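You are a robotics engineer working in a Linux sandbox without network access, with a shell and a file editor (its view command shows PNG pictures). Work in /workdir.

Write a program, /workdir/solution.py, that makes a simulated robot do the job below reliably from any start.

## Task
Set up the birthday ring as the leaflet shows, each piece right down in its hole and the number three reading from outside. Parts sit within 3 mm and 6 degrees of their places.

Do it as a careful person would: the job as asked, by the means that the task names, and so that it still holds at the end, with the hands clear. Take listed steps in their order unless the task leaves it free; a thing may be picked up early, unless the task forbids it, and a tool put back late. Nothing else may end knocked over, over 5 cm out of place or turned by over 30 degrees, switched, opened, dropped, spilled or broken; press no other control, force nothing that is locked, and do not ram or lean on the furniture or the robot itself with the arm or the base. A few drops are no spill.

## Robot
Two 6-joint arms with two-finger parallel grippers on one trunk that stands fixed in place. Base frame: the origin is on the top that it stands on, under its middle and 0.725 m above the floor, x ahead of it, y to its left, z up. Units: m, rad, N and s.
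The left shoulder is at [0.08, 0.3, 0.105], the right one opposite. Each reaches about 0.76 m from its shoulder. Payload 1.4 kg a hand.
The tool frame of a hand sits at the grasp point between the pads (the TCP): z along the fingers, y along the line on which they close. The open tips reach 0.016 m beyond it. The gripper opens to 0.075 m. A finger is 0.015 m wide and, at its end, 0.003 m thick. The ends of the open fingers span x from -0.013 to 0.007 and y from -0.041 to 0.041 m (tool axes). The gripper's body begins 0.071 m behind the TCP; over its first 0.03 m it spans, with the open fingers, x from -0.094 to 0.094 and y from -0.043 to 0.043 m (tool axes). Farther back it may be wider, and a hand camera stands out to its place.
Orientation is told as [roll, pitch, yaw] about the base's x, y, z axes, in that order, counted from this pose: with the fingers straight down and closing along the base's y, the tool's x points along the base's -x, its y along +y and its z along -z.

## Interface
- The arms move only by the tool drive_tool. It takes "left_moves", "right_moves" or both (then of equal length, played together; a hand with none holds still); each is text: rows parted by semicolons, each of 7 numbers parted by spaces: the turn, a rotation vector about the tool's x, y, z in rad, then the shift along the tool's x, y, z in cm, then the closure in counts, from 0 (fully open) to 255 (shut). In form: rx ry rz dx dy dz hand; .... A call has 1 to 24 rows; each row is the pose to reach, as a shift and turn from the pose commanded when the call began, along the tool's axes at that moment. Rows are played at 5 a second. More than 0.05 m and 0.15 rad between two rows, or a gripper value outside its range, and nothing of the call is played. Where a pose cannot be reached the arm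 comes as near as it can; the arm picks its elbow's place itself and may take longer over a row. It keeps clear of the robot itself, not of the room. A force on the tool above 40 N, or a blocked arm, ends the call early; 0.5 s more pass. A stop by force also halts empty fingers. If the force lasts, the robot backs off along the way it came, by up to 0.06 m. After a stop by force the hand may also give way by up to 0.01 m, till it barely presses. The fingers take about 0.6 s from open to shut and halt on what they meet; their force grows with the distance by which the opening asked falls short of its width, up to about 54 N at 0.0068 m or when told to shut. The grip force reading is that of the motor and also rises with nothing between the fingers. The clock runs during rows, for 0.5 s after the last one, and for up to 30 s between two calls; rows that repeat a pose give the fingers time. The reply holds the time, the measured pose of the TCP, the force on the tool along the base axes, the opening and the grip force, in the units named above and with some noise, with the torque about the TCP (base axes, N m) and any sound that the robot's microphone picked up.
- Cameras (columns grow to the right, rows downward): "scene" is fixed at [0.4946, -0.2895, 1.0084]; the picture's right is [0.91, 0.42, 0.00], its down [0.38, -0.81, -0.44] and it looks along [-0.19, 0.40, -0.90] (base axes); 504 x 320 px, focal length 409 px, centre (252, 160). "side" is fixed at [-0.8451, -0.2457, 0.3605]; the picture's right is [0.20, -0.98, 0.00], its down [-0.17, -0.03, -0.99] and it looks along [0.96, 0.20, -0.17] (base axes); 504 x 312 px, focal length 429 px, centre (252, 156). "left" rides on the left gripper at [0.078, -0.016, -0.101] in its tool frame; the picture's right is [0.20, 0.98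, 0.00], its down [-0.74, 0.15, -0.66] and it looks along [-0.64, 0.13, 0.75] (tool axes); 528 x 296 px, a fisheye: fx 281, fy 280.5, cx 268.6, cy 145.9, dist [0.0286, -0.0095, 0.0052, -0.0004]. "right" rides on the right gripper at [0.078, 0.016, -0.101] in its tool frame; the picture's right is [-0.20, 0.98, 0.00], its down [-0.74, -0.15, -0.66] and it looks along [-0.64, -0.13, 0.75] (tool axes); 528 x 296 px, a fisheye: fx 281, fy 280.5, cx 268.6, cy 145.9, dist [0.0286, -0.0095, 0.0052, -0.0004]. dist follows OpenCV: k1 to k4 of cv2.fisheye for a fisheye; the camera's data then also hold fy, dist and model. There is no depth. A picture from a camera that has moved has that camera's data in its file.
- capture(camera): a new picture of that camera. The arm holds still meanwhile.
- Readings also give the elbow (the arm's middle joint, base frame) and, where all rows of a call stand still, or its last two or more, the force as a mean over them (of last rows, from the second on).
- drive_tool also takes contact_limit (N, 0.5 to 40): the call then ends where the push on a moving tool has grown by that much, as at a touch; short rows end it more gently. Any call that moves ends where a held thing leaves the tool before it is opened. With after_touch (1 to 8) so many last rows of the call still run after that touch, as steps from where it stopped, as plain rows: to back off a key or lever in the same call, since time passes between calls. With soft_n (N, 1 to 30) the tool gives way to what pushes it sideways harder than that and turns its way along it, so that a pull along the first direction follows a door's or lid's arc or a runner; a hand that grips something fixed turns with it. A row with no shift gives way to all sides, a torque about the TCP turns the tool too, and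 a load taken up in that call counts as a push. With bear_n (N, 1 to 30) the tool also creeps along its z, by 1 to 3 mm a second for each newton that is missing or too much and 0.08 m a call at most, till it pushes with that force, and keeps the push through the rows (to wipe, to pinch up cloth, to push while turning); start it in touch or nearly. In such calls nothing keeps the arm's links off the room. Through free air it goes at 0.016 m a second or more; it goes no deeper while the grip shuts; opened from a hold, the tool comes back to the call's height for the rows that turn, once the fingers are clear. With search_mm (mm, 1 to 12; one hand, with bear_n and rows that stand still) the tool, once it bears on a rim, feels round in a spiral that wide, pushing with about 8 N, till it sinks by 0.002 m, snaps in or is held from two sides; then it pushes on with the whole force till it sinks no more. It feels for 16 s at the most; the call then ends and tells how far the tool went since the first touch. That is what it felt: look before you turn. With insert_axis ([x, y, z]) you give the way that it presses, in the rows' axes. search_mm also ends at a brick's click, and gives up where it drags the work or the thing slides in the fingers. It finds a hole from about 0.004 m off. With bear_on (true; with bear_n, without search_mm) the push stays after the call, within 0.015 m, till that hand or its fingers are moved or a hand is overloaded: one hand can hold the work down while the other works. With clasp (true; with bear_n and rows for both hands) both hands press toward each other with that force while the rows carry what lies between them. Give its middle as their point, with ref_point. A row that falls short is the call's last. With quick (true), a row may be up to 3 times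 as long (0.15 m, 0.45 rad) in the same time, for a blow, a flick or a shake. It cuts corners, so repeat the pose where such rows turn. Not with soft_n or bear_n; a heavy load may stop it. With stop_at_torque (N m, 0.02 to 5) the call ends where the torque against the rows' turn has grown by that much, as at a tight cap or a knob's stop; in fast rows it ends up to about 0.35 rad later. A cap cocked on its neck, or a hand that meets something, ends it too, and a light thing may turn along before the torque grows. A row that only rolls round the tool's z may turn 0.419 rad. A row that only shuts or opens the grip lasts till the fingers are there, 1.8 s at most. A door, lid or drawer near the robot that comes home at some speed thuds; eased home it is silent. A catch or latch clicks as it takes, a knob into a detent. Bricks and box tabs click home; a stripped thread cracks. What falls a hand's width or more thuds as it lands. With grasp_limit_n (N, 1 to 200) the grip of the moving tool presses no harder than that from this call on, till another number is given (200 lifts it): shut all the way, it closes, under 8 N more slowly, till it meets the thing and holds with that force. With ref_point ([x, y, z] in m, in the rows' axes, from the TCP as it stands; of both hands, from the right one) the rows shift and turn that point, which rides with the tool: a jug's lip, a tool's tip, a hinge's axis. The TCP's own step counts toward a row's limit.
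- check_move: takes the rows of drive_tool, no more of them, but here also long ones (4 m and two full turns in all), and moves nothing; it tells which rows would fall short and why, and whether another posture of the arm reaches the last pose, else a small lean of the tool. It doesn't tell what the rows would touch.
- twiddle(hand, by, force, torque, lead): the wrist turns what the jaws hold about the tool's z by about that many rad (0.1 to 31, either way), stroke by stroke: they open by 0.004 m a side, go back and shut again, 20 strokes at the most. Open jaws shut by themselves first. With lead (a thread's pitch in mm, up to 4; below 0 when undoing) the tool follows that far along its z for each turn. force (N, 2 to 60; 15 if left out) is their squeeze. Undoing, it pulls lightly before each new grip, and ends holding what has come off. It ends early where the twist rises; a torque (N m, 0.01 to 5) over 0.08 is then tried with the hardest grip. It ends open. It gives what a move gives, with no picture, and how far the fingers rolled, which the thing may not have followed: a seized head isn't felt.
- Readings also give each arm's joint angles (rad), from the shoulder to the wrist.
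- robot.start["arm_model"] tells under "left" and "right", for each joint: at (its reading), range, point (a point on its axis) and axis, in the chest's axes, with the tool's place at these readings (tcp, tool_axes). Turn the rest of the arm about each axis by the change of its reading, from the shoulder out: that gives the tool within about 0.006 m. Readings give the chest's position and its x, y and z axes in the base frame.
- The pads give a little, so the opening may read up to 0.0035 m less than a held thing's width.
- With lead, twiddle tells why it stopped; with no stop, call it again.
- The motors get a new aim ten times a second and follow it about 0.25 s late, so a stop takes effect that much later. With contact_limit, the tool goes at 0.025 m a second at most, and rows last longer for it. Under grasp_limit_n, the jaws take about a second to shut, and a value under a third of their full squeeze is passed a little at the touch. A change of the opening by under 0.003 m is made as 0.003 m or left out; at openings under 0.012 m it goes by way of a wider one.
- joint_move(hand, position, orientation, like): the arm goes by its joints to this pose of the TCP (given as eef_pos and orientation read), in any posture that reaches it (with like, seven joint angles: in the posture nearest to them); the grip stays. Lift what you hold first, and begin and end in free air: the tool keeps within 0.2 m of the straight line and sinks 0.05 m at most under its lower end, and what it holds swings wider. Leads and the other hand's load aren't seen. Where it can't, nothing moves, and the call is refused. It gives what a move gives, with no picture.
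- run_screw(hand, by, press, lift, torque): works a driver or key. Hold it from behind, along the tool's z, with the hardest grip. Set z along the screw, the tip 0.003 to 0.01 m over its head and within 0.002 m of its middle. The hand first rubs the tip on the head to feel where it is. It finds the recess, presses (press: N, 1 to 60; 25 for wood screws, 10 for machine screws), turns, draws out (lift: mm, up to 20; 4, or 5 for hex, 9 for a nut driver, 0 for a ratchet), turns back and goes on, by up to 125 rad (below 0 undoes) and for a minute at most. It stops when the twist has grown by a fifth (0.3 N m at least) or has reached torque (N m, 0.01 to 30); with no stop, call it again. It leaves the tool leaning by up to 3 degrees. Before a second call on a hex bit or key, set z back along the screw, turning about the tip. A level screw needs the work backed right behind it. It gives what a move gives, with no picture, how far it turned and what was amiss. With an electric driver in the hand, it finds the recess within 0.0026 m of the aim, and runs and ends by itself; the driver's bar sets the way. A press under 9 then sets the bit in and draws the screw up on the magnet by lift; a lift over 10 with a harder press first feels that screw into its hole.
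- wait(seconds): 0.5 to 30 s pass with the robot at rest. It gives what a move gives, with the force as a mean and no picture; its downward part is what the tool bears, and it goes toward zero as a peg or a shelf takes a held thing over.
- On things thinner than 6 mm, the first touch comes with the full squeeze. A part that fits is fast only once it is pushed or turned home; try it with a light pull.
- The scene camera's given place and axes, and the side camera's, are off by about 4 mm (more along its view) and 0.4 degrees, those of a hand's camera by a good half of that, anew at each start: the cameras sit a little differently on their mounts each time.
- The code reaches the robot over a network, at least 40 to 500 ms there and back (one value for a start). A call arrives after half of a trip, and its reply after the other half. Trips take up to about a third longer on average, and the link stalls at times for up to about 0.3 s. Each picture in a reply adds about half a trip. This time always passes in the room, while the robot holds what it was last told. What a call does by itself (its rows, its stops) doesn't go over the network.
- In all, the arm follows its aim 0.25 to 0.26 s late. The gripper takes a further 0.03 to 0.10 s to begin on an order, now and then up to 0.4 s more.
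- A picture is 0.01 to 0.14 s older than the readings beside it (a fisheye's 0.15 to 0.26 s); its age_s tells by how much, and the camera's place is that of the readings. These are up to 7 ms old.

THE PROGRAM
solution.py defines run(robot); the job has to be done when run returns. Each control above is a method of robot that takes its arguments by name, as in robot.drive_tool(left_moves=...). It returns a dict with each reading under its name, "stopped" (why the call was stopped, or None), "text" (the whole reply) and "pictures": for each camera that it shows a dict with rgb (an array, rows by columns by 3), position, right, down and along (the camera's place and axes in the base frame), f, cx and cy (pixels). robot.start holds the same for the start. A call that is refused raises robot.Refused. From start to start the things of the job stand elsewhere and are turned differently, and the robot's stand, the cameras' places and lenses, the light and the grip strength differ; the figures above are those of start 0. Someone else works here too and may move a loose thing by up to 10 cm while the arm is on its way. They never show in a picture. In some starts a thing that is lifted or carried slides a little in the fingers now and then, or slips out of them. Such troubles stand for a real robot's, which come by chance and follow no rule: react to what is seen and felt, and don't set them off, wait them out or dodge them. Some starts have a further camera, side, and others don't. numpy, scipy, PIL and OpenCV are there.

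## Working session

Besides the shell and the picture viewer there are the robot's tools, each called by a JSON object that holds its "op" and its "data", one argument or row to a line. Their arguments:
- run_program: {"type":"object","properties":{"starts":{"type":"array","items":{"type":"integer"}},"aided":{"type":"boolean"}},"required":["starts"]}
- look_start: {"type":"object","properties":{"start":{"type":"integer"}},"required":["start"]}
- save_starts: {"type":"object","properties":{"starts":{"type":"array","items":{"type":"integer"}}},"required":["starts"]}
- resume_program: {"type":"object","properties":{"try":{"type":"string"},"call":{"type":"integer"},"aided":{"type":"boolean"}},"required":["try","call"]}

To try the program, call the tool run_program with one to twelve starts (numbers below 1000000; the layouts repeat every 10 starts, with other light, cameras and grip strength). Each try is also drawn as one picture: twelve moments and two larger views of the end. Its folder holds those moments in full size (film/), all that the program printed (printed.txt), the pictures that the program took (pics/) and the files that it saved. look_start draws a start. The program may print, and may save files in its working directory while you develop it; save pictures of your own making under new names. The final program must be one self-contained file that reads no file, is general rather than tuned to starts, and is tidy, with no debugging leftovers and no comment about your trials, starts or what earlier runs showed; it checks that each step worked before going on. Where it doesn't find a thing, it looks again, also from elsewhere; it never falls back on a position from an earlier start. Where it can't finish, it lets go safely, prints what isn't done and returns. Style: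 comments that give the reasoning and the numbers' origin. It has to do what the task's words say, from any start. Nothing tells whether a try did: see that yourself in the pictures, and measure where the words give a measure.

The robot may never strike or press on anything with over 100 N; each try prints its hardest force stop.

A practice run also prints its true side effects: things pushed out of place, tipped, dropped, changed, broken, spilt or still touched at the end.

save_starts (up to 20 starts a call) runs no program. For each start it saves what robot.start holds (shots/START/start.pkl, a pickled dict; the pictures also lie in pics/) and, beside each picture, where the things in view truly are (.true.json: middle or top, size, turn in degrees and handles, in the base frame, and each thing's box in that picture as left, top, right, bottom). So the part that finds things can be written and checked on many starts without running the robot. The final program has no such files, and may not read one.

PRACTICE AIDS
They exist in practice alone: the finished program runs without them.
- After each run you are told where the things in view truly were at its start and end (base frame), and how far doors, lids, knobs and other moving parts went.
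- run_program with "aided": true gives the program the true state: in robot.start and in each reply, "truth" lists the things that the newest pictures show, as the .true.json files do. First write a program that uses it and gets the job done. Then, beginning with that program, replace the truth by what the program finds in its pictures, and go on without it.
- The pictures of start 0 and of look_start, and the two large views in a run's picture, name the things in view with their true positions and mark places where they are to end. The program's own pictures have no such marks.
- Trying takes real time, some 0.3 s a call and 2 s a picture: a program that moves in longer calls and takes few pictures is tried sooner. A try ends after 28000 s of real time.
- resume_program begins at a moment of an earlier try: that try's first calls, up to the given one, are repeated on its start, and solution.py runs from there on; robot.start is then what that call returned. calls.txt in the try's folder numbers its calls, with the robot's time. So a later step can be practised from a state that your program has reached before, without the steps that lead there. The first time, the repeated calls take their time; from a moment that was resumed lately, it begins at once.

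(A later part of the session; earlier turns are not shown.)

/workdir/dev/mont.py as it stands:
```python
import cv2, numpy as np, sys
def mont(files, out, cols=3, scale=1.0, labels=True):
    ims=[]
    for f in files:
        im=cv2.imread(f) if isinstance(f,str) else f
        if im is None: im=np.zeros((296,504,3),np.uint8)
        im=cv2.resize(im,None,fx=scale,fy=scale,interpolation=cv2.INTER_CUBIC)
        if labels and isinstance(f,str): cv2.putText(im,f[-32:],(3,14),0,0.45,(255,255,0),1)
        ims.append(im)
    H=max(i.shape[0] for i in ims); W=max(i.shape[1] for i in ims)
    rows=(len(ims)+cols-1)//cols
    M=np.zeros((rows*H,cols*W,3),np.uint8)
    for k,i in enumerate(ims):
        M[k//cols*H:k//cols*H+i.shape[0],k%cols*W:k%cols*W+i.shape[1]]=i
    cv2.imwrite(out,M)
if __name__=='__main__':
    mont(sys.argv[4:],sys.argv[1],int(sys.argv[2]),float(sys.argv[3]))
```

View /workdir/v/a.png

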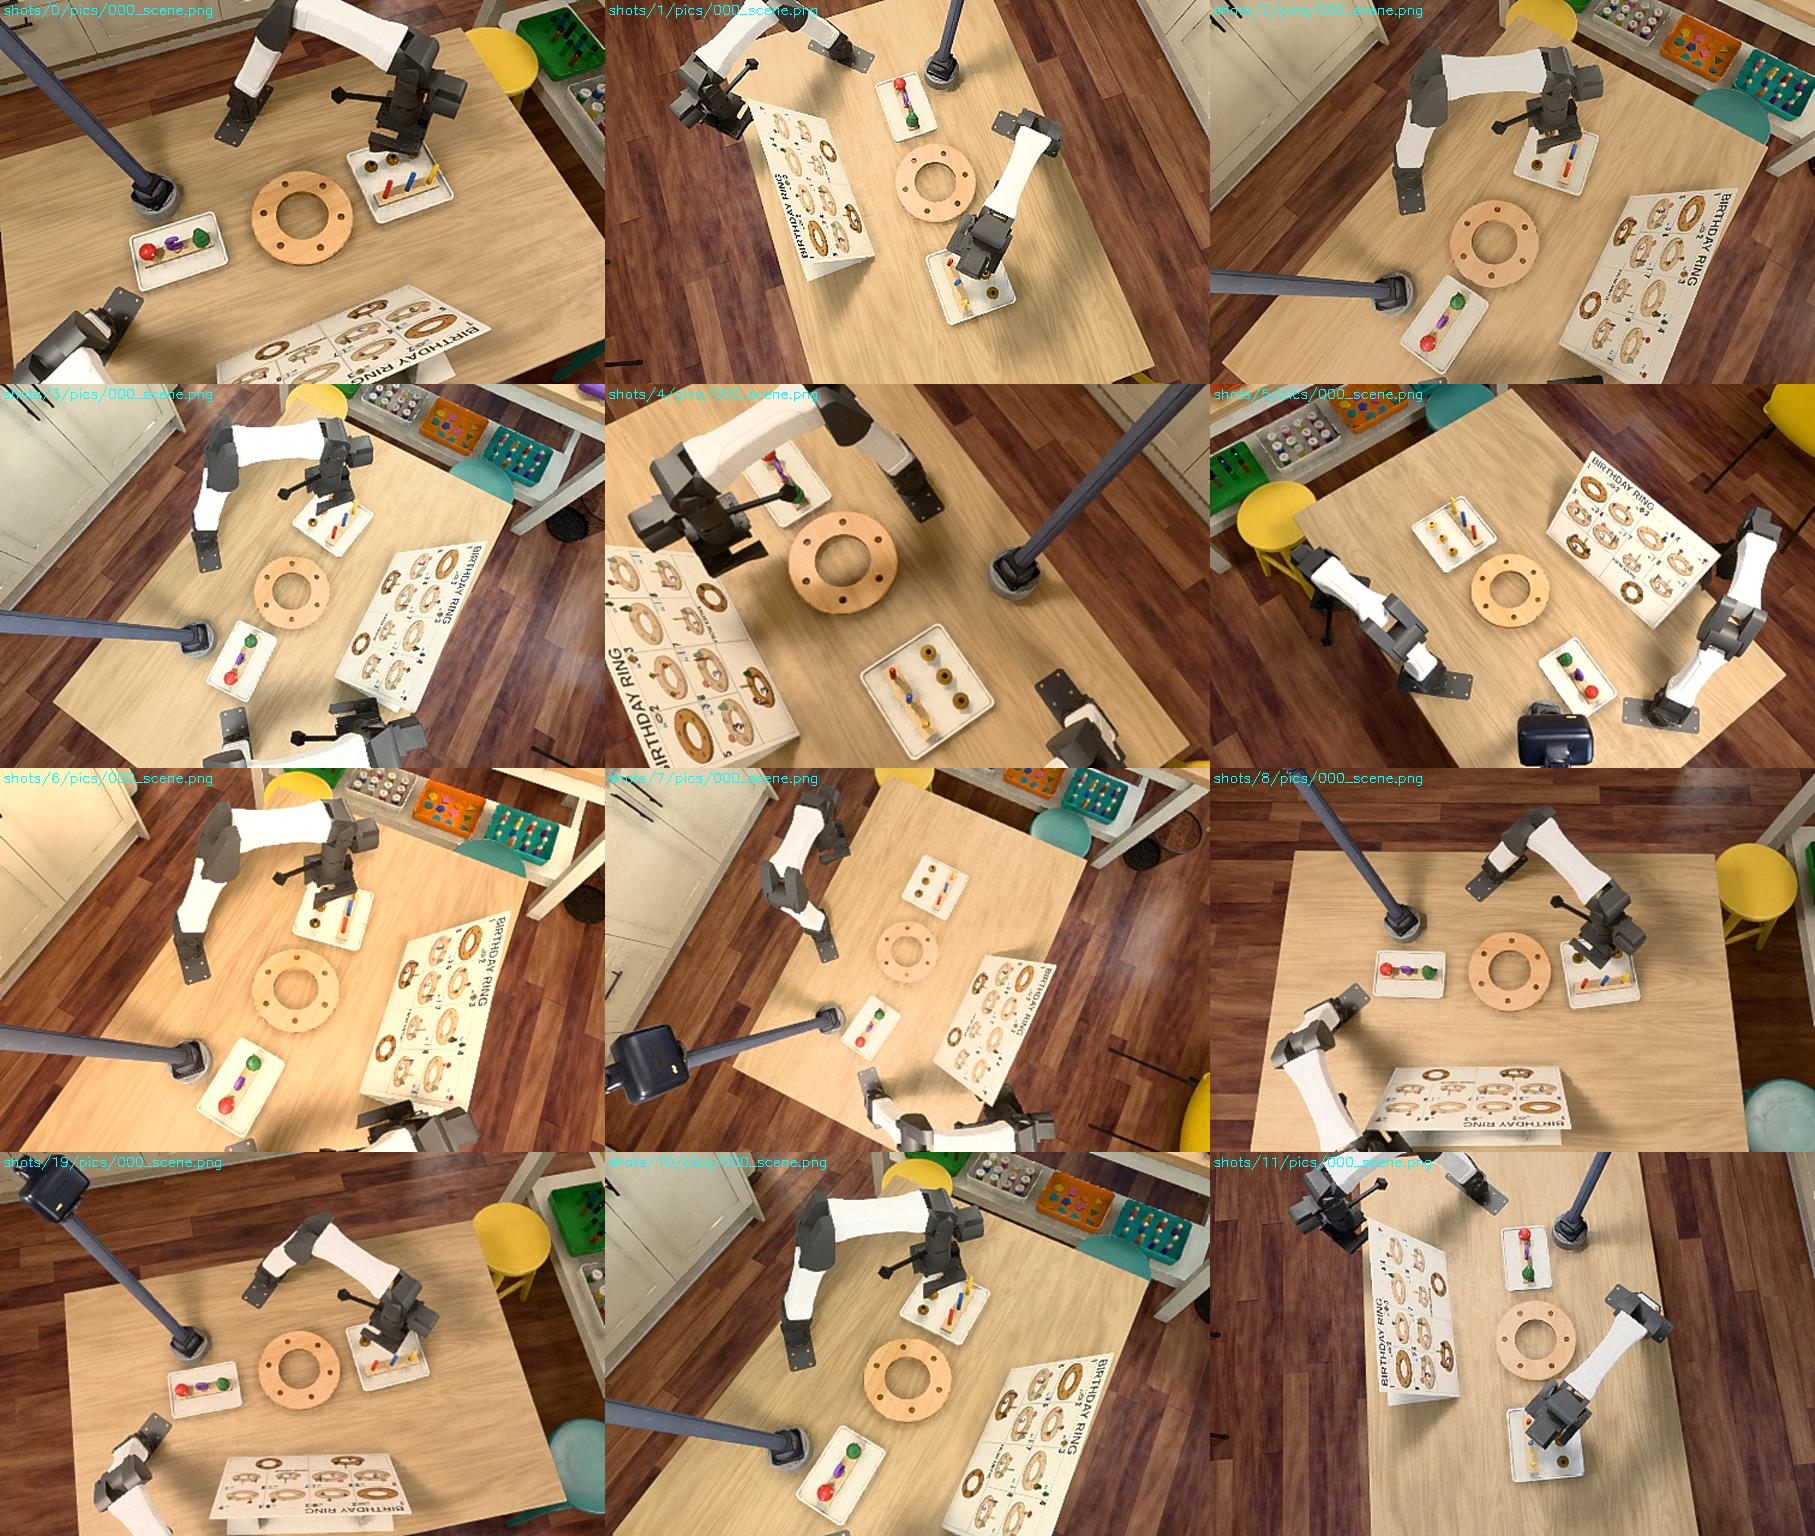

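View /workdir/v/b.png

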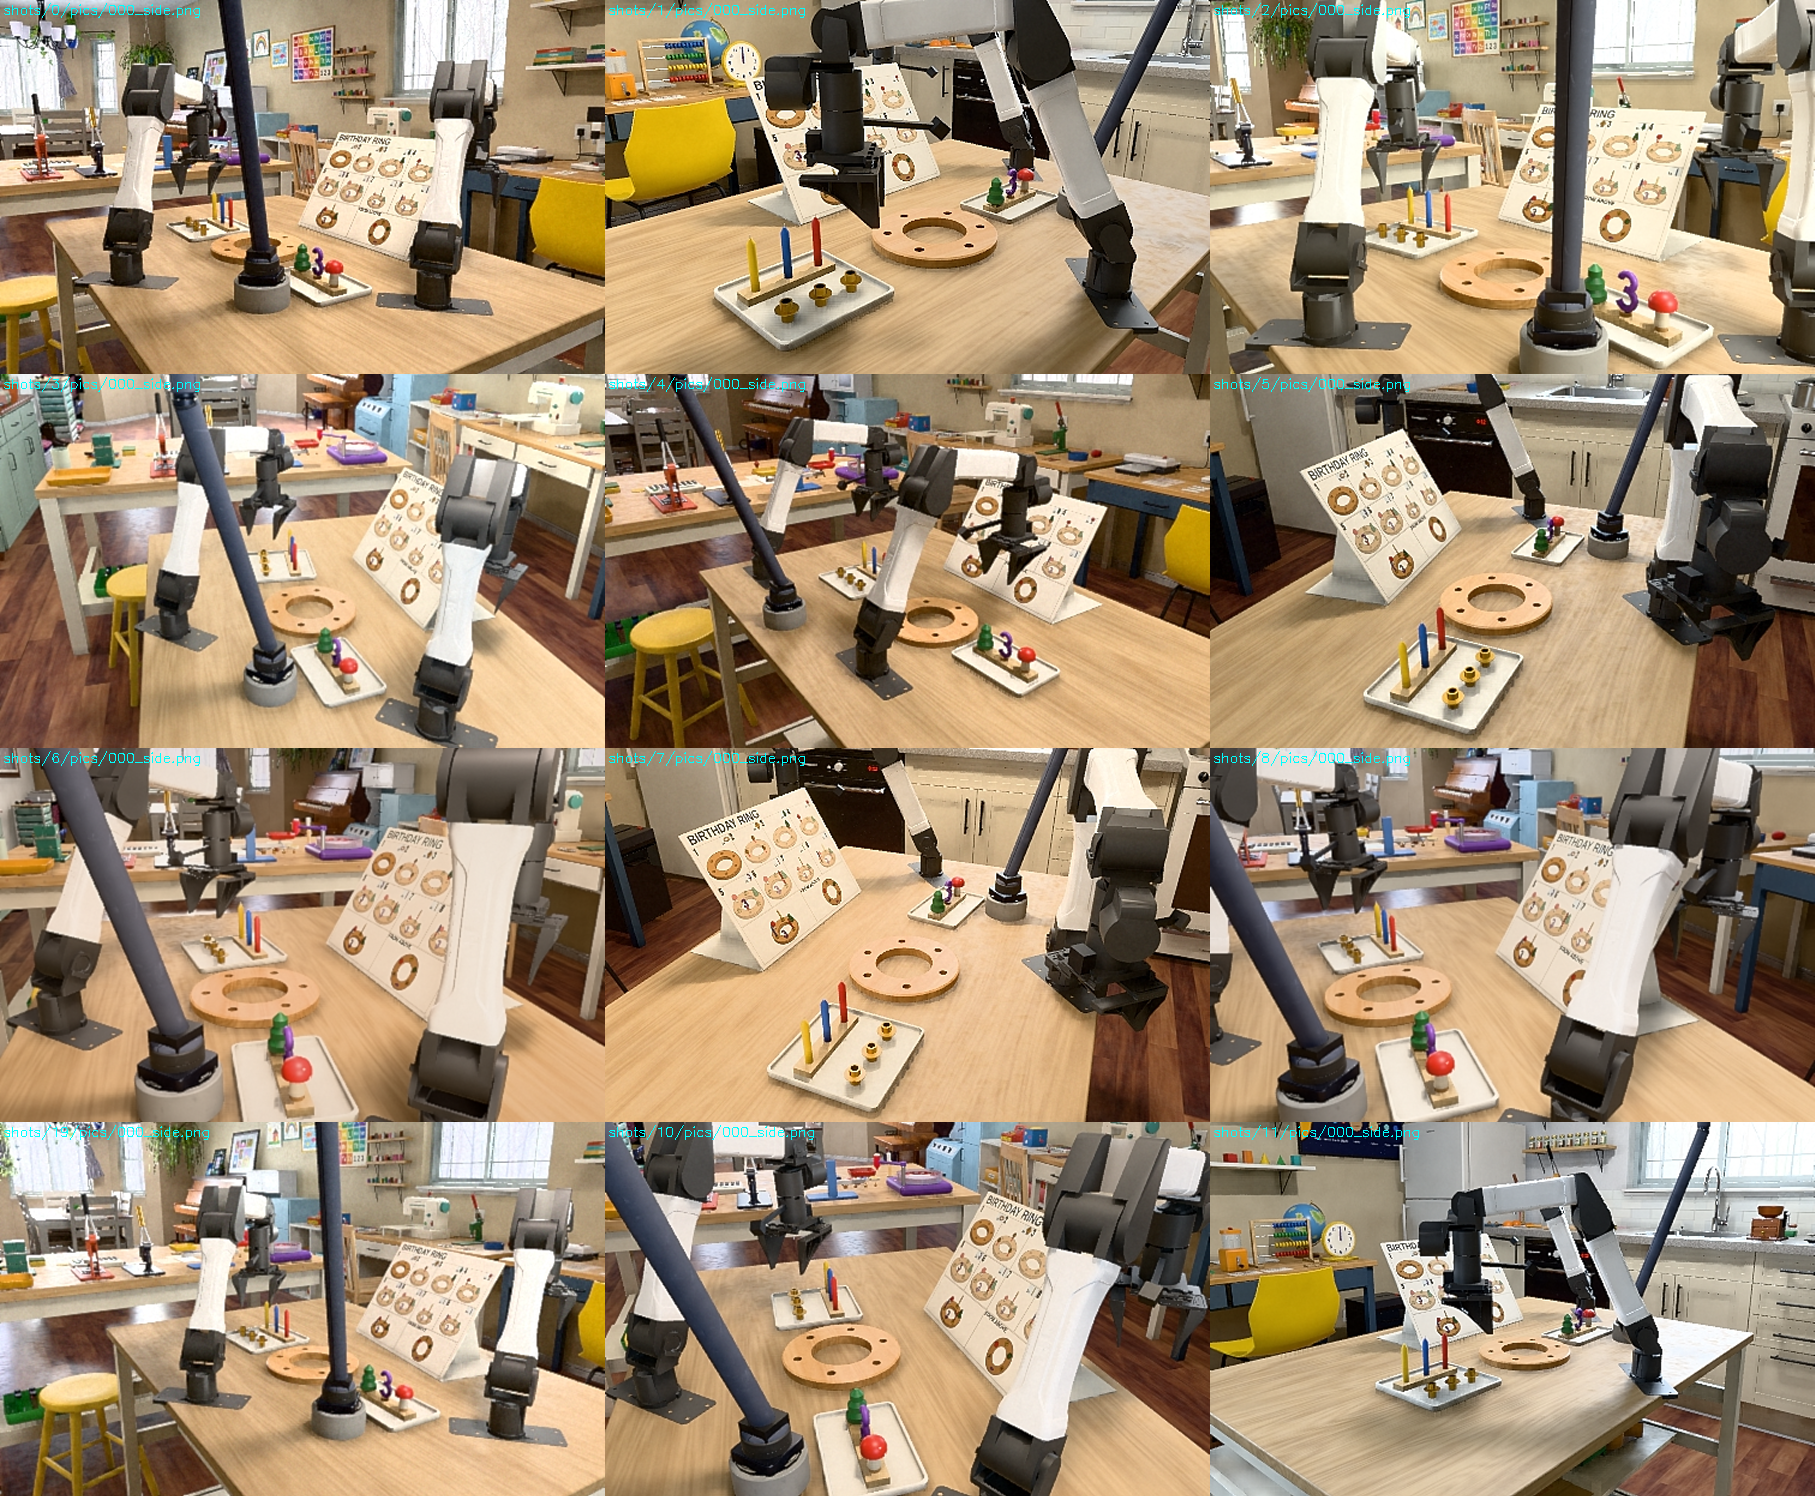

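```bash
cd /workdir; python3 dev/mont.py v/a.png 2 1.6 runs/002_start1/pics/000_{scene,side,left,right}.png; python3 dev/mont.py v/b.png 4 0.8 shots/{0,1,2,3,4,5,6,7,8,19}/pics/000_{left,right}.png;  python3 - <<'E'
import pickle
for s in [0,1,2,3,4,5,6,7,8,19,10,11,12,13,14,15,16,17]:
    d=pickle.load(open(f'shots/{s}/start.pkl','rb'))
    print(s,d['left_eef_pos'],d['left_orientation'],d['right_eef_pos'],d['right_orientation'],list(d['pictures']),d['pictures']['scene']['position'],d['pictures']['scene']['f'],d['pictures']['scene']['rgb'].shape, d['pictures']['left']['f'],d['pictures']['left']['rgb'].shape,d['arm_model']['left']['point'][0],d['chest position'])
E
```

```text
0 [0.3989, 0.296, 0.13] [-0.01, -0.005, 0.009] [0.3801, -0.4096, 0.1308] [-0.007, -0.005, 0.011] ['scene', 'right', 'left', 'side'] [ 0.4946 -0.2895  1.0084] 408.8 (320, 504, 3) 281.0 (296, 528, 3) [0.06, 0.3, -0.0409] [0.0, -0.0001, 0.1051]
1 [0.3994, 0.2968, 0.1298] [-0.007, -0.007, 0.007] [0.3802, -0.407, 0.1304] [0.003, -0.009, -0.009] ['scene', 'right', 'left', 'side'] [0.6894 0.2389 1.4159] 439.6 (320, 504, 3) 281.0 (296, 528, 3) [0.06, 0.3, -0.0409] [0.0001, 0.0001, 0.1051]
2 [0.3996, 0.2963, 0.1297] [-0.009, -0.009, 0.009] [0.3083, -0.2977, 0.1302] [0.007, -0.005, 0.009] ['scene', 'right', 'left', 'side'] [ 0.255 -0.151  1.003] 332.5 (320, 504, 3) 281.0 (296, 528, 3) [0.06, 0.3, -0.0409] [-0.0001, 0.0001, 0.1051]
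3 [0.3996, 0.2967, 0.1302] [-0.007, -0.007, 0.007] [0.3087, -0.2966, 0.1301] [0.009, -0.007, -0.009] ['scene', 'right', 'left', 'side'] [ 0.2542 -0.1791  0.9772] 279.3 (320, 504, 3) 281.0 (296, 528, 3) [0.06, 0.3, -0.0409] [0.0, -0.0001, 0.105]
4 [0.3991, 0.2968, 0.1301] [-0.007, -0.007, 0.01] [0.3997, -0.2969, 0.1307] [0.007, -0.007, -0.007] ['scene', 'right', 'left', 'side'] [0.3625 0.1674 1.0125] 429.5 (320, 504, 3) 281.0 (296, 528, 3) [0.06, 0.3, -0.0409] [0.0001, 0.0002, 0.1051]
5 [0.1719, 0.5319, 0.1302] [-0.004, 0.01, 0.009] [0.3804, -0.4066, 0.1307] [0.003, -0.007, -0.009] ['scene', 'right', 'left', 'side'] [-0.2058  0.0512  1.4035] 439.6 (320, 504, 3) 281.0 (296, 528, 3) [0.06, 0.3, -0.0409] [-0.0, 0.0001, 0.1049]
6 [0.3997, 0.2963, 0.1165] [-0.01, -0.009, 0.007] [0.308, -0.2967, 0.1302] [0.007, -0.005, -0.009] ['scene', 'right', 'left', 'side'] [ 0.1957 -0.2283  0.9708] 330.5 (320, 504, 3) 281.0 (296, 528, 3) [0.06, 0.3, -0.0409] [0.0002, -0.0001, 0.1049]
7 [0.1715, 0.5322, 0.1338] [-0.002, 0.01, 0.012] [0.3789, -0.4095, 0.1309] [-0.009, -0.002, 0.009] ['scene', 'right', 'left', 'side'] [ 0.2774 -0.0437  1.1493] 268.9 (320, 504, 3) 281.0 (296, 528, 3) [0.06, 0.3, -0.0409] [0.0001, -0.0001, 0.1051]
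8 [0.3976, 0.2964, 0.1325] [-0.007, 0.0, 0.007] [0.3801, -0.4063, 0.1306] [0.005, -0.007, -0.007] ['scene', 'right', 'left', 'side'] [ 0.594  -0.1505  1.3947] 439.6 (320, 504, 3) 281.0 (296, 528, 3) [0.06, 0.3, -0.0409] [-0.0002, 0.0, 0.1049]
19 [0.399, 0.296, 0.1297] [-0.01, -0.007, 0.009] [0.3803, -0.407, 0.1305] [0.005, -0.009, -0.009] ['scene', 'right', 'left', 'side'] [ 0.5185 -0.1957  1.4179] 439.6 (320, 504, 3) 281.0 (296, 528, 3) [0.06, 0.3, -0.0409] [-0.0, -0.0001, 0.105]
10 [0.399, 0.2957, 0.1306] [-0.011, -0.005, 0.009] [0.3797, -0.4099, 0.1306] [-0.009, -0.005, 0.01] ['scene', 'right', 'left', 'side'] [ 0.2175 -0.2614  1.0199] 353.4 (320, 504, 3) 281.0 (296, 528, 3) [0.06, 0.3, -0.0409] [-0.0001, -0.0001, 0.105]
11 [0.3996, 0.2967, 0.1302] [-0.007, -0.007, 0.007] [0.3806, -0.4072, 0.1305] [0.004, -0.009, -0.009] ['scene', 'right', 'left', 'side'] [0.6009 0.2833 1.4284] 439.6 (320, 504, 3) 281.0 (296, 528, 3) [0.06, 0.3, -0.0409] [0.0001, 0.0001, 0.1049]
12 [0.3997, 0.2964, 0.1298] [-0.009, -0.009, 0.009] [0.3081, -0.2975, 0.1303] [0.007, -0.005, 0.009] ['scene', 'right', 'left', 'side'] [ 0.2584 -0.1475  1.0042] 333.2 (320, 504, 3) 281.0 (296, 528, 3) [0.06, 0.3, -0.0409] [-0.0, -0.0001, 0.1051]
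13 [0.3991, 0.2964, 0.1297] [-0.007, -0.007, 0.007] [0.3086, -0.2967, 0.1299] [0.007, -0.007, -0.009] ['scene', 'right', 'left', 'side'] [ 0.5666 -0.1592  1.3174] 439.6 (320, 504, 3) 281.0 (296, 528, 3) [0.06, 0.3, -0.0409] [-0.0, -0.0001, 0.1052]
14 [0.3993, 0.2968, 0.13] [-0.007, -0.007, 0.01] [0.3995, -0.2969, 0.1306] [0.007, -0.007, -0.007] ['scene', 'right', 'left', 'side'] [ 0.5538 -0.3388  1.3566] 439.6 (320, 504, 3) 281.0 (296, 528, 3) [0.06, 0.3, -0.0409] [0.0002, -0.0001, 0.105]
15 [0.1718, 0.5318, 0.1303] [-0.004, 0.011, 0.009] [0.3804, -0.4066, 0.1306] [0.004, -0.007, -0.009] ['scene', 'right', 'left', 'side'] [0.1905 0.3703 1.1227] 388.8 (320, 504, 3) 281.0 (296, 528, 3) [0.06, 0.3, -0.0409] [0.0001, 0.0001, 0.105]
16 [0.3998, 0.2963, 0.1165] [-0.011, -0.009, 0.007] [0.3082, -0.2966, 0.1302] [0.007, -0.005, -0.009] ['scene', 'right', 'left', 'side'] [ 0.4005 -0.0102  1.0234] 379.8 (320, 504, 3) 281.0 (296, 528, 3) [0.06, 0.3, -0.0409] [0.0002, -0.0, 0.1051]
17 [0.1711, 0.5322, 0.1336] [-0.002, 0.01, 0.013] [0.3789, -0.4095, 0.131] [-0.009, -0.002, 0.009] ['scene', 'right', 'left', 'side'] [0.1631 0.312  1.1307] 439.6 (320, 504, 3) 281.0 (296, 528, 3) [0.06, 0.3, -0.0409] [0.0002, -0.0002, 0.1053]
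```

View /workdir/v/a.png

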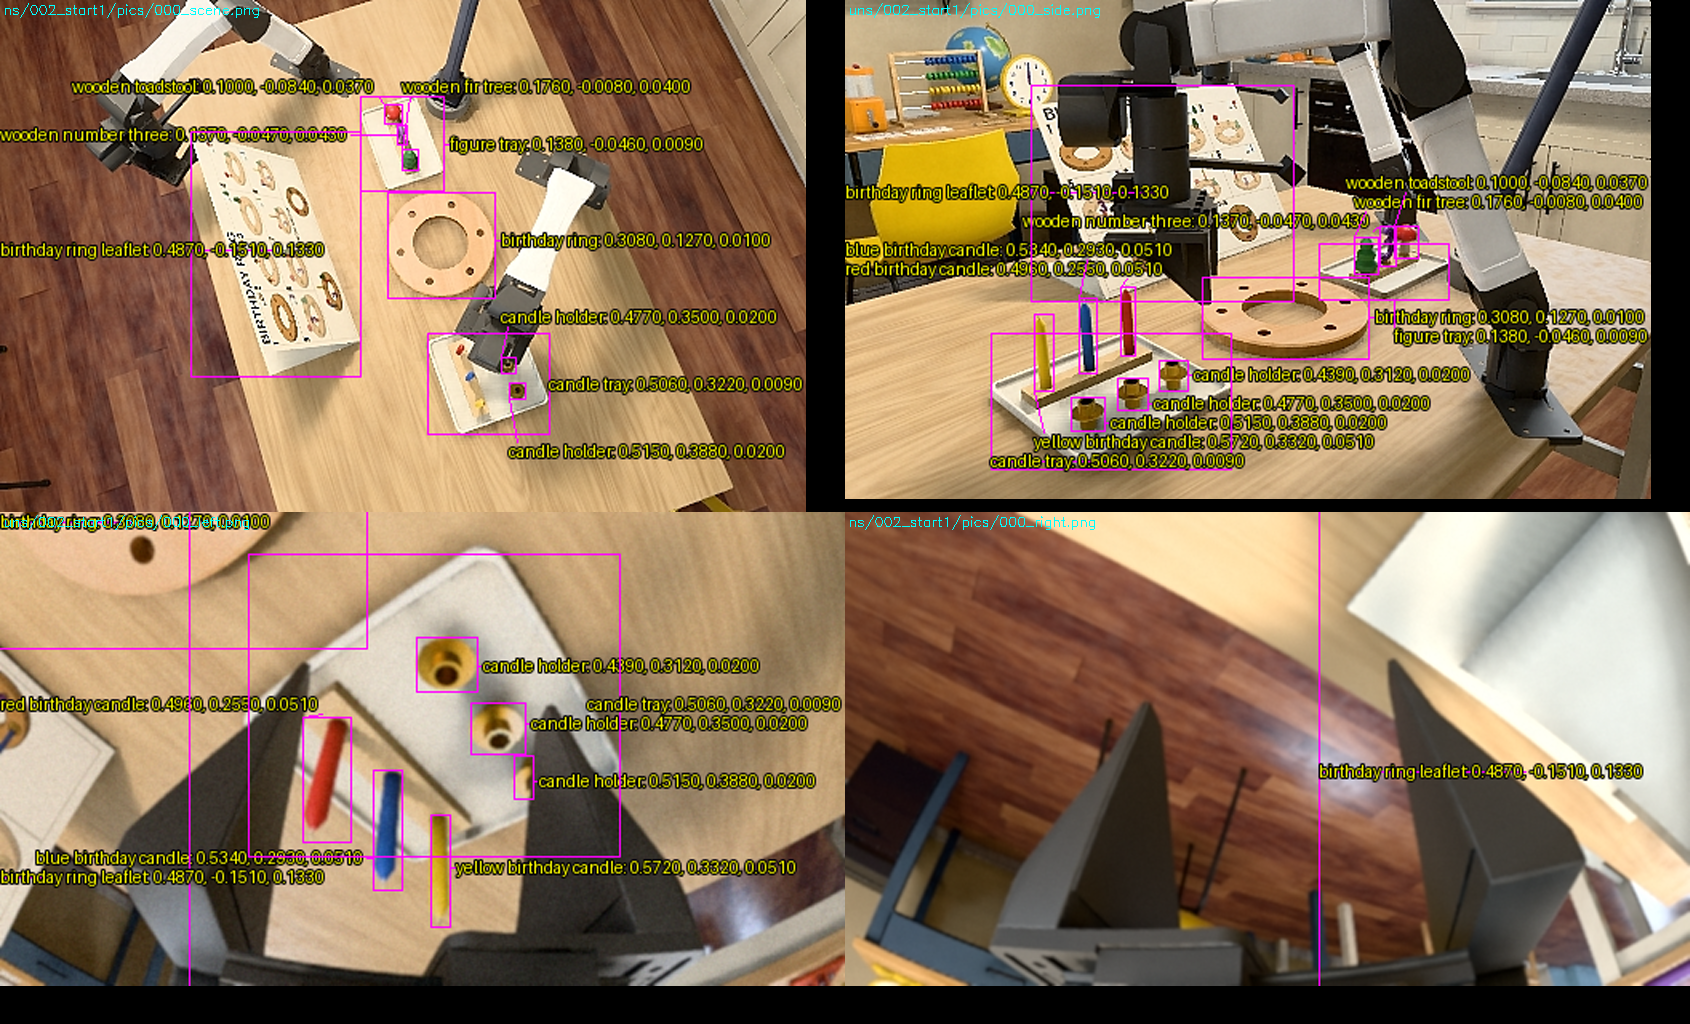

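View /workdir/v/b.png

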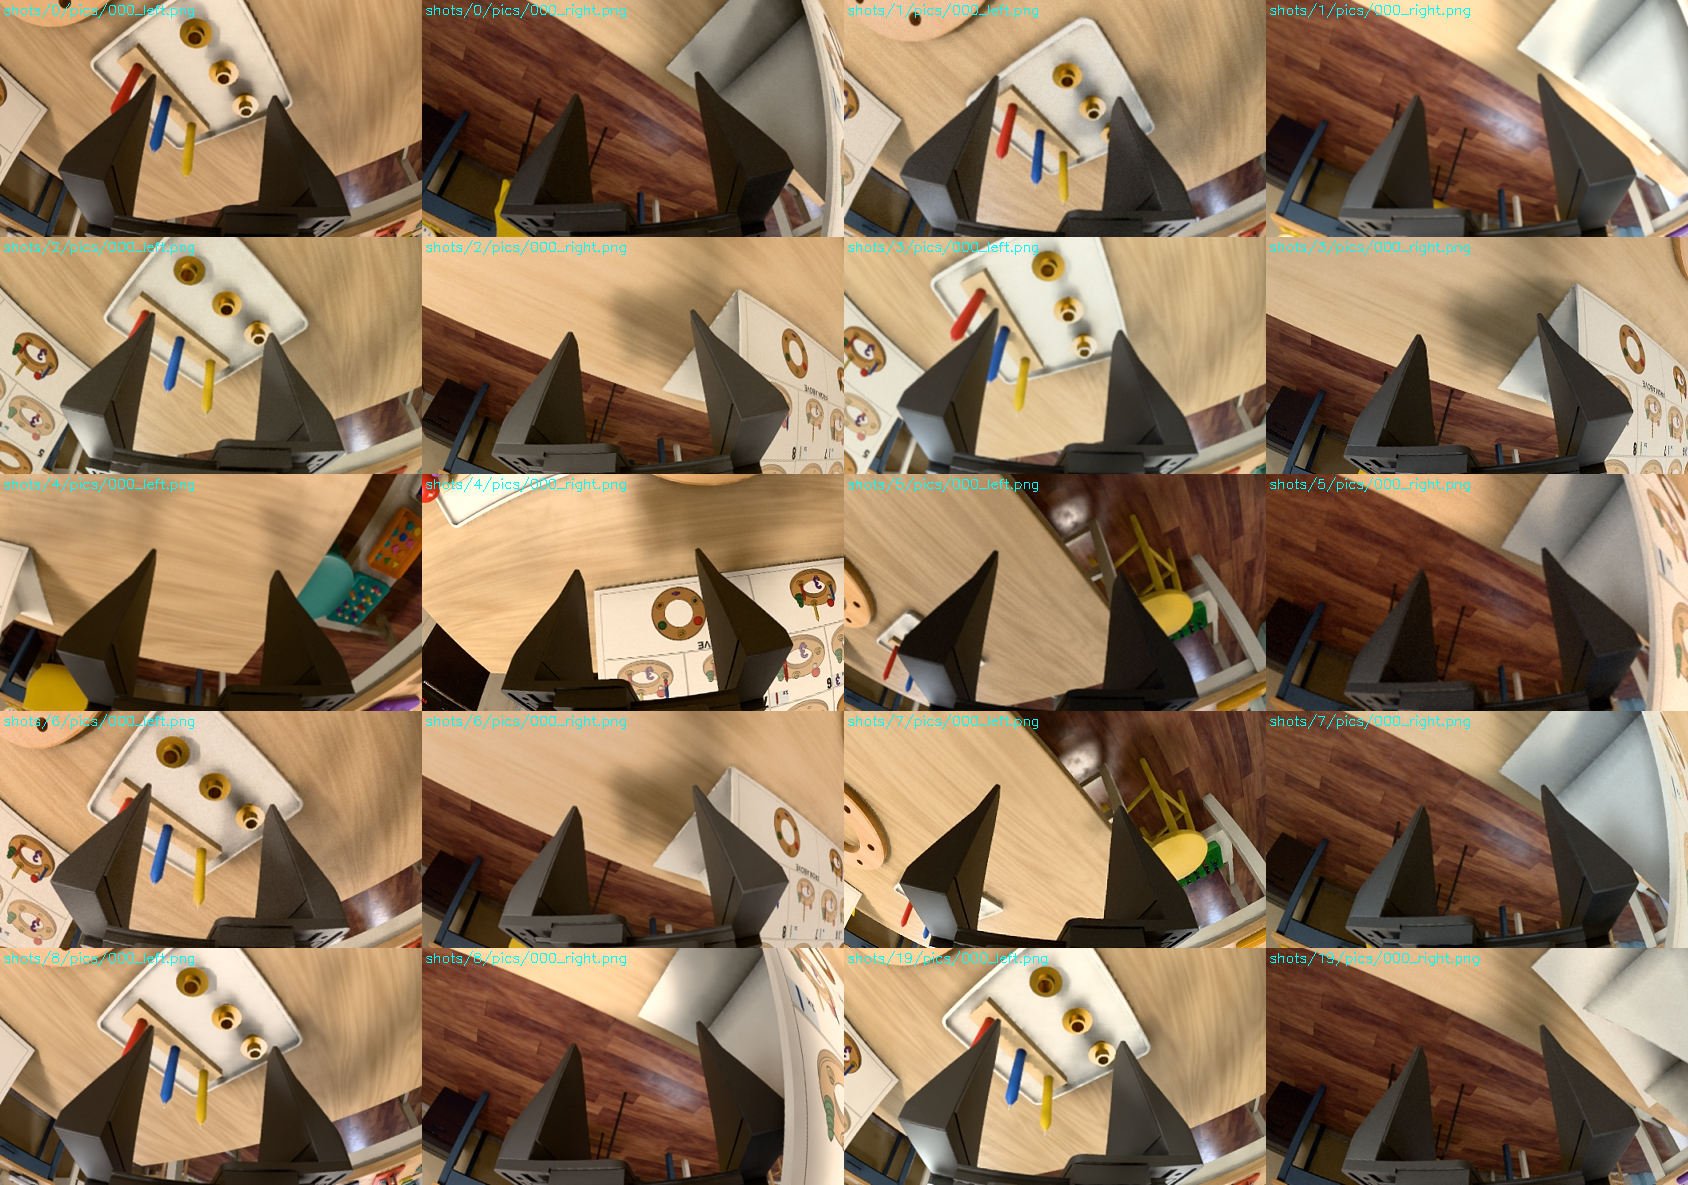

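```bash
cd /workdir; cat > dev/lib.py <<'E'
import numpy as np, pickle, cv2
from scipy.spatial.transform import Rotation as Rot
R0=np.diag([-1.,1.,-1.])
def rv(v): return Rot.from_rotvec(v).as_matrix()
def vr(R): return Rot.from_matrix(R).as_rotvec()
def rpy2R(o): return Rot.from_euler('xyz',o).as_matrix()@R0
def R2rpy(R): return Rot.from_matrix(R@R0).as_euler('xyz')
def down(yaw,tilt=0.0,roll=0.0):
    # tilt>0: fingers point forward (along yaw)
    return rv([0,0,yaw])@rv([0,-tilt,0])@rv([roll,0,0])@R0
class Kin:
    def __init__(s,model,chest):
        idx=[0,1,3,4,5,6]
        s.q0=np.array(model['at'])[idx]; s.rng=np.array(model['range'])[idx]
        s.pt=np.array(model['point'])[idx]+np.array(chest); s.ax=np.array(model['axis'])[idx]
        s.ax/=np.linalg.norm(s.ax,axis=1)[:,None]
        s.p0=np.array(model['tcp'])+np.array(chest)
        s.R0=Rot.from_matrix(np.array(model['tool_axes']).T).as_matrix()
    def fk(s,q,full=False):
        R=np.eye(3); t=np.zeros(3); P=[];A=[]
        for i in range(6):
            P.append(R@s.pt[i]+t); A.append(R@s.ax[i])
            Ri=cv2.Rodrigues(s.ax[i]*(q[i]-s.q0[i]))[0]
            t=t+R@(s.pt[i]-Ri@s.pt[i]); R=R@Ri
        p=R@s.p0+t; Rt=R@s.R0
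        if full: return p,Rt,np.array(P),np.array(A)
        return p,Rt
    def jac(s,q):
        p,R,P,A=s.fk(q,True)
        return np.vstack([np.cross(A,p-P).T,A.T])
    def ik(s,p,R,q=None,it=60):
        q=(s.q0 if q is None else q).copy()
        for _ in range(it):
            pc,Rc,P,A=s.fk(q,True)
            e=np.r_[p-pc,0.3*cv2.Rodrigues(R@Rc.T)[0].ravel()]
            if np.linalg.norm(e)<1e-5: break
            J=np.vstack([np.cross(A,pc-P).T,0.3*A.T])
            dq=np.linalg.solve(J.T@J+1e-4*np.eye(6),J.T@e)
            dq*=min(1,0.3/np.abs(dq).max())
            q=np.clip(q+dq,s.rng[:,0],s.rng[:,1])
        return q,np.linalg.norm(e)
class Arm:
    def __init__(s,robot,side,log):
        s.r=robot; s.side=side; s.log=log; s.last=robot.start; s.grip=0
        s.p,s.R=s.pose()
        s.kin=Kin(robot.start['arm_model'][side],robot.start['chest position'])
    def pose(s,rep=None):
        rep=rep or s.last
        return np.array(rep[s.side+'_eef_pos']),rpy2R(rep[s.side+'_orientation'])
    def rows(s,poses,**kw):
        txt=[]
        for p,R,g in poses:
            txt.append(' '.join('%.5f'%v for v in np.r_[vr(s.R.T@R),100*s.R.T@(p-s.p)])+' %d'%g)
        rep=s.r.drive_tool(**{s.side+'_moves':'; '.join(txt)},**kw)
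        s.last=rep; s.p,s.R,s.grip=poses[-1]
        s.log.append(('drive',s.side,poses,kw,rep))
        if rep['stopped']:
            print('STOP',rep['stopped']); s.p,s.R=s.pose()
        return rep
    def go(s,p,R=None,g=None,step=0.04,turn=0.13,hold=0,**kw):
        p=np.array(p,float); R=s.R if R is None else R; g=s.grip if g is None else g
        w=vr(s.R.T@R); n=int(max(1,np.ceil(np.linalg.norm(p-s.p)/step),np.ceil(np.linalg.norm(w)/turn)))
        P=[(s.p+(p-s.p)*k/n,s.R@rv(w*k/n),g) for k in range(1,n+1)]+[(p,R,g)]*hold
        for i in range(0,len(P),24):
            rep=s.rows(P[i:i+24],**kw)
            if rep['stopped']: break
        return rep
    def cap(s,cam=None):
        rep=s.r.capture(camera=cam or s.side); s.log.append(('cap',cam or s.side,None,None,rep)); return rep
E
python3 - <<'E'
import sys; sys.path.insert(0,'/workdir/dev')
from lib import *
np.set_printoptions(precision=3,suppress=True,linewidth=150)
d=pickle.load(open('/workdir/shots/0/start.pkl','rb'))
K=Kin(d['arm_model']['left'],d['chest position'])
for z in [0.03,0.08,0.15,0.22]:
  for tilt in [0,10,20,30,45]:
    out=[]
    for yaw in [0,45,90]:
        ok=[r for r in np.arange(0.05,0.75,0.01) if K.ik(np.array([0.06+r,0.3,z]),rv([0,-np.radians(tilt),0])@down(np.radians(yaw)))[1]<1e-3]
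        out.append((round(min(ok),2),round(max(ok),2)) if ok else None)
    print(z,tilt,[tuple(map(float,o)) if o else None for o in out])
E
```

```text
0.03 0 [(0.05, 0.46), (0.05, 0.47), (0.05, 0.5)]
0.03 10 [(0.05, 0.5), (0.05, 0.52), (0.05, 0.55)]
0.03 20 [(0.05, 0.55), (0.05, 0.56), (0.05, 0.59)]
0.03 30 [(0.05, 0.59), (0.06, 0.6), (0.05, 0.63)]
0.03 45 [(0.12, 0.66), (0.09, 0.67), (0.05, 0.69)]
0.08 0 [(0.05, 0.43), (0.05, 0.44), (0.05, 0.47)]
0.08 10 [(0.05, 0.48), (0.05, 0.49), (0.05, 0.53)]
0.08 20 [(0.05, 0.53), (0.05, 0.54), (0.07, 0.57)]
0.08 30 [(0.05, 0.57), (0.07, 0.59), (0.09, 0.62)]
0.08 45 [(0.09, 0.64), (0.1, 0.65), (0.12, 0.68)]
0.15 0 [(0.1, 0.34), (0.11, 0.35), (0.14, 0.38)]
0.15 10 [(0.08, 0.43), (0.09, 0.44), (0.11, 0.47)]
0.15 20 [(0.06, 0.49), (0.08, 0.5), (0.1, 0.54)]
0.15 30 [(0.05, 0.54), (0.08, 0.55), (0.11, 0.58)]
0.15 45 [(0.05, 0.61), (0.11, 0.62), (0.13, 0.65)]
0.22 0 [None, None, None]
0.22 10 [None, (0.25, 0.28), (0.24, 0.34)]
0.22 20 [(0.14, 0.41), (0.14, 0.43), (0.16, 0.47)]
0.22 30 [(0.1, 0.48), (0.11, 0.5), (0.14, 0.54)]
0.22 45 [(0.06, 0.56), (0.12, 0.58), (0.14, 0.61)]
```

```bash
cd /workdir; cat > dev/e1.py <<'E'
def run(robot):
    np.set_printoptions(precision=4,suppress=True,linewidth=150)
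    log=[('start',None,None,None,robot.start)]
    T=robot.start['truth']; print(type(T))
    th=T['things'] if isinstance(T,dict) else T
    get=lambda n:[t for t in th if t['name']==n]
    L=get('birthday ring leaflet')[0]; yaw=np.radians(L['yaw']+90); f=np.array([np.cos(yaw),np.sin(yaw),0]); s=np.array([-f[1],f[0],0])
    ring=np.array(get('birthday ring')[0]['centre'])
    A=Arm(robot,'left' if ring[1]>-0.05 else 'right',log)
    def show(tag):
        p,R=A.pose(); print(tag,'t',A.last['time'],'cmd',A.p,'err',p-A.p,vr(R@A.R.T),A.last[A.side+'_ft_force'],list(A.last['pictures']))
    A.go(A.p+[-0.03,0,0.09],down(0,0.4)); show('up')
    print(A.last['text'])
    c=np.array(L['centre'])-0.035*f
    for ds in [0.08,-0.08]:
        R=down(yaw,np.radians(48)); cam=c+ds*s+0.24*(-0.88*f+[0,0,0.47])
        A.go(cam-R@[0.078,0,-0.101],R,hold=2); show('leaf'); A.cap()
    A.go(ring+[0.1,-0.02,0.2],down(-0.5,0.35),hold=2); show('ring'); A.cap()
    A.go(ring+[0.06,-0.04,0.12],down(-0.6,0.1),hold=2); show('ring'); A.cap()
    A.go(ring+[0.04,-0.03,0.06],down(-0.6,0.0),hold=2); show('ring'); A.cap()
    A.go(ring+[0.04,-0.03,0.13],down(-0.6,0.2),hold=2); show('ring')
    t=np.array(get('wooden number three')[0]['centre'])
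    A.go(t+[0.03,-0.0,0.10],down(-0.8,0.3),hold=2); show('fig'); A.cap()
    A.go(ring+[0.04,-0.03,0.15],down(-0.6,0.3),hold=2); show('ring')
    t=np.array(get('candle tray')[0]['centre'])
    A.go(t+[0.0,0,0.125],down(-0.3,0.3),hold=2); show('cand'); A.cap()
    pickle.dump(log,open('log.pkl','wb'))
E
cat dev/lib.py dev/e1.py > solution.py
```

```text
(no output)
```

{"op": "run_program", "data": {
  "starts": [0],
  "aided": true
}}

```text
start 0: the program ran to its end; ended at 22 s after 17 calls; force stops 0; side effects: none; picture: runs/003_start0/film.png
truly, at the start (base frame, m): birthday ring middle [0.311, 0.101, 0.01], turned -128.0 degrees; candle holder middle [0.48, 0.353, 0.02], turned -45.0 degrees; red birthday candle middle [0.46, 0.22, 0.051], turned -45.0 degrees; candle holder middle [0.442, 0.315, 0.02], turned -45.0 degrees; yellow birthday candle middle [0.537, 0.296, 0.051], turned -45.0 degrees; candle holder middle [0.404, 0.276, 0.02], turned -45.0 degrees; blue birthday candle middle [0.499, 0.258, 0.051], turned -45.0 degrees; wooden number three middle [0.103, -0.084, 0.043], turned -136.0 degrees; wooden fir tree middle [0.143, -0.044, 0.04], turned -136.0 degrees; wooden toadstool middle [0.066, -0.12, 0.037], turned -136.0 degrees; candle tray middle [0.47, 0.286, 0.009], turned -135.0 degrees; birthday ring leaflet middle [0.505, -0.162, 0.133], turned -133.0 degrees; figure tray middle [0.104, -0.082, 0.009], turned -136.0 degrees
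truly, at the end (base frame, m): birthday ring middle [0.336, 0.03, 0.01], turned -128.0 degrees; candle holder middle [0.48, 0.353, 0.02], turned -45.0 degrees; red birthday candle middle [0.46, 0.22, 0.051], turned -45.0 degrees; candle holder middle [0.442, 0.315, 0.02], turned -45.0 degrees; yellow birthday candle middle [0.537, 0.296, 0.051], turned -45.0 degrees; candle holder middle [0.404, 0.276, 0.02], turned -45.0 degrees; blue birthday candle middle [0.499, 0.258, 0.051], turned -45.0 degrees; wooden number three middle [0.103, -0.084, 0.043], turned -136.0 degrees; wooden fir tree middle [0.143, -0.044, 0.04], turned -136.0 degrees; wooden toadstool middle [0.066, -0.12, 0.037], turned -136.0 degrees; candle tray middle [0.47, 0.286, 0.009], turned -135.0 degrees; birthday ring leaflet middle [0.505, -0.162, 0.133], turned -133.0 degrees; figure tray middle [0.104, -0.082, 0.009], turned -136.0 degrees
<class 'list'>
up t 1.6 cmd [0.3689 0.296  0.22  ] err [-0.0009 -0.0004 -0.0006] [-0.0093  0.014   0.0002] [4.4, 1.4, 4.6] []
time: 1.6
left_eef_pos: [0.368, 0.2956, 0.2194]
left_orientation: [-0.01, -0.386, 0.004]
left_ft_force: [4.4, 1.4, 4.6]
left_wrist_torque: [-0.08, 0.02, -0.02]
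left_gripper_width: 0.0751
left_finger_force: 0.2
left_joint angles: [0.009, 0.01, 0.0, 1.438, 1.309, 1.564, 0.012]
left_elbow: [0.0829, 0.3, 0.369]
right_eef_pos: [0.3801, -0.4096, 0.1309]
right_orientation: [-0.009, -0.005, 0.011]
right_ft_force: [-0.6, 0.2, -0.2]
right_wrist_torque: [0.0, -0.01, 0.03]
right_gripper_width: 0.0751
right_finger_force: 0.0
right_joint angles: [-0.288, 0.417, 0.0, 1.293, 1.422, 1.576, -0.3]
right_elbow: [0.1821, -0.336, 0.346]
left joints allow a turn about the tool's z of: [2.094, -2.094]
chest position: [0.0, -0.0001, 0.1051]
chest axes: [[1.0, 0.0, 0.0], [0.0, 1.0, 0.0], [0.0, 0.0, 1.0]]
leaf t 4.4 cmd [ 0.4726 -0.0224  0.2362] err [-0.0034  0.0018  0.0001] [0.0044 0.0078 0.0133] [-7.9, 4.7, -5.1] []
leaf t 6.5 cmd [ 0.3634 -0.1394  0.2362] err [-0.0007 -0.002   0.0024] [-0.0081 -0.0037 -0.0142] [-5.5, 8.5, -6.6] []
ring t 8.9 cmd [0.411 0.081 0.21 ] err [ 0.0001 -0.0015  0.0025] [-0.0036 -0.0106  0.0117] [-7.8, 4.9, -6.2] []
ring t 10.7 cmd [0.371 0.061 0.13 ] err [-0.0015  0.0008  0.0029] [ 0.0052 -0.0047  0.0077] [-0.1, 0.6, 2.6] []
ring t 12.3 cmd [0.351 0.071 0.07 ] err [-0.0004  0.0016  0.0027] [ 0.0091 -0.0062 -0.    ] [1.7, -0.8, 2.1] []
ring t 13.9 cmd [0.351 0.071 0.14 ] err [ 0.0002 -0.001  -0.0012] [-0.0046  0.0019 -0.003 ] [0.9, -0.3, -3.5] []
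fig t 16.3 cmd [ 0.133 -0.084  0.143] err [-0.0014 -0.0006  0.0017] [-0.0052  0.0083 -0.0109] [0.0, 5.7, -2.7] []
ring t 18.9 cmd [0.351 0.071 0.16 ] err [0.0032 0.0009 0.    ] [-0.0027 -0.0091  0.0069] [-4.6, 4.2, -3.4] []
cand t 21.4 cmd [0.47  0.286 0.134] err [0.0023 0.004  0.0014] [ 0.0058 -0.0039  0.0141] [-7.9, -0.1, -4.0] []
```

```bash
cd /workdir; ls -R runs/003_start0; cat runs/003_start0/calls.txt | cut -c1-200; python3 dev/mont.py v/a.png 1 3 $(ls runs/003_start0/pics/*left.png | sed -n 2,3p); python3 -c "
import cv2
im=cv2.imread('v/a.png'); cv2.imwrite('v/a.png',im[::-1,::-1])"
```

```text
runs/003_start0:
calls.txt
film
film.png
log.pkl
pics
printed.txt
solution.py

runs/003_start0/film:
00_0s.png
01_0s.png
02_6s.png
03_6s.png
04_6s.png
05_12s.png
06_12s.png
07_19s.png
08_19s.png
09_19s.png
10_22s.png
11_22s.png

runs/003_start0/pics:
000_left.json
000_left.png
000_right.json
000_right.png
000_scene.json
000_scene.png
000_side.json
000_side.png
003_left.json
003_left.png
006_left.json
006_left.png
008_left.json
008_left.png
010_left.json
010_left.png
013_left.json
013_left.png
016_left.json
016_left.png
020_left.json
020_left.png
1 1.6 s drive_tool
2 4.4 s drive_tool
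3 4.5 s capture
4 6.5 s drive_tool
5 6.6 s capture
6 8.9 s drive_tool
7 9.0 s capture
8 10.7 s drive_tool
9 10.8 s capture
10 12.3 s drive_tool
11 12.4 s capture
12 13.9 s drive_tool
13 16.3 s drive_tool
14 16.4 s capture
15 18.9 s drive_tool
16 21.4 s drive_tool
17 21.5 s capture
```

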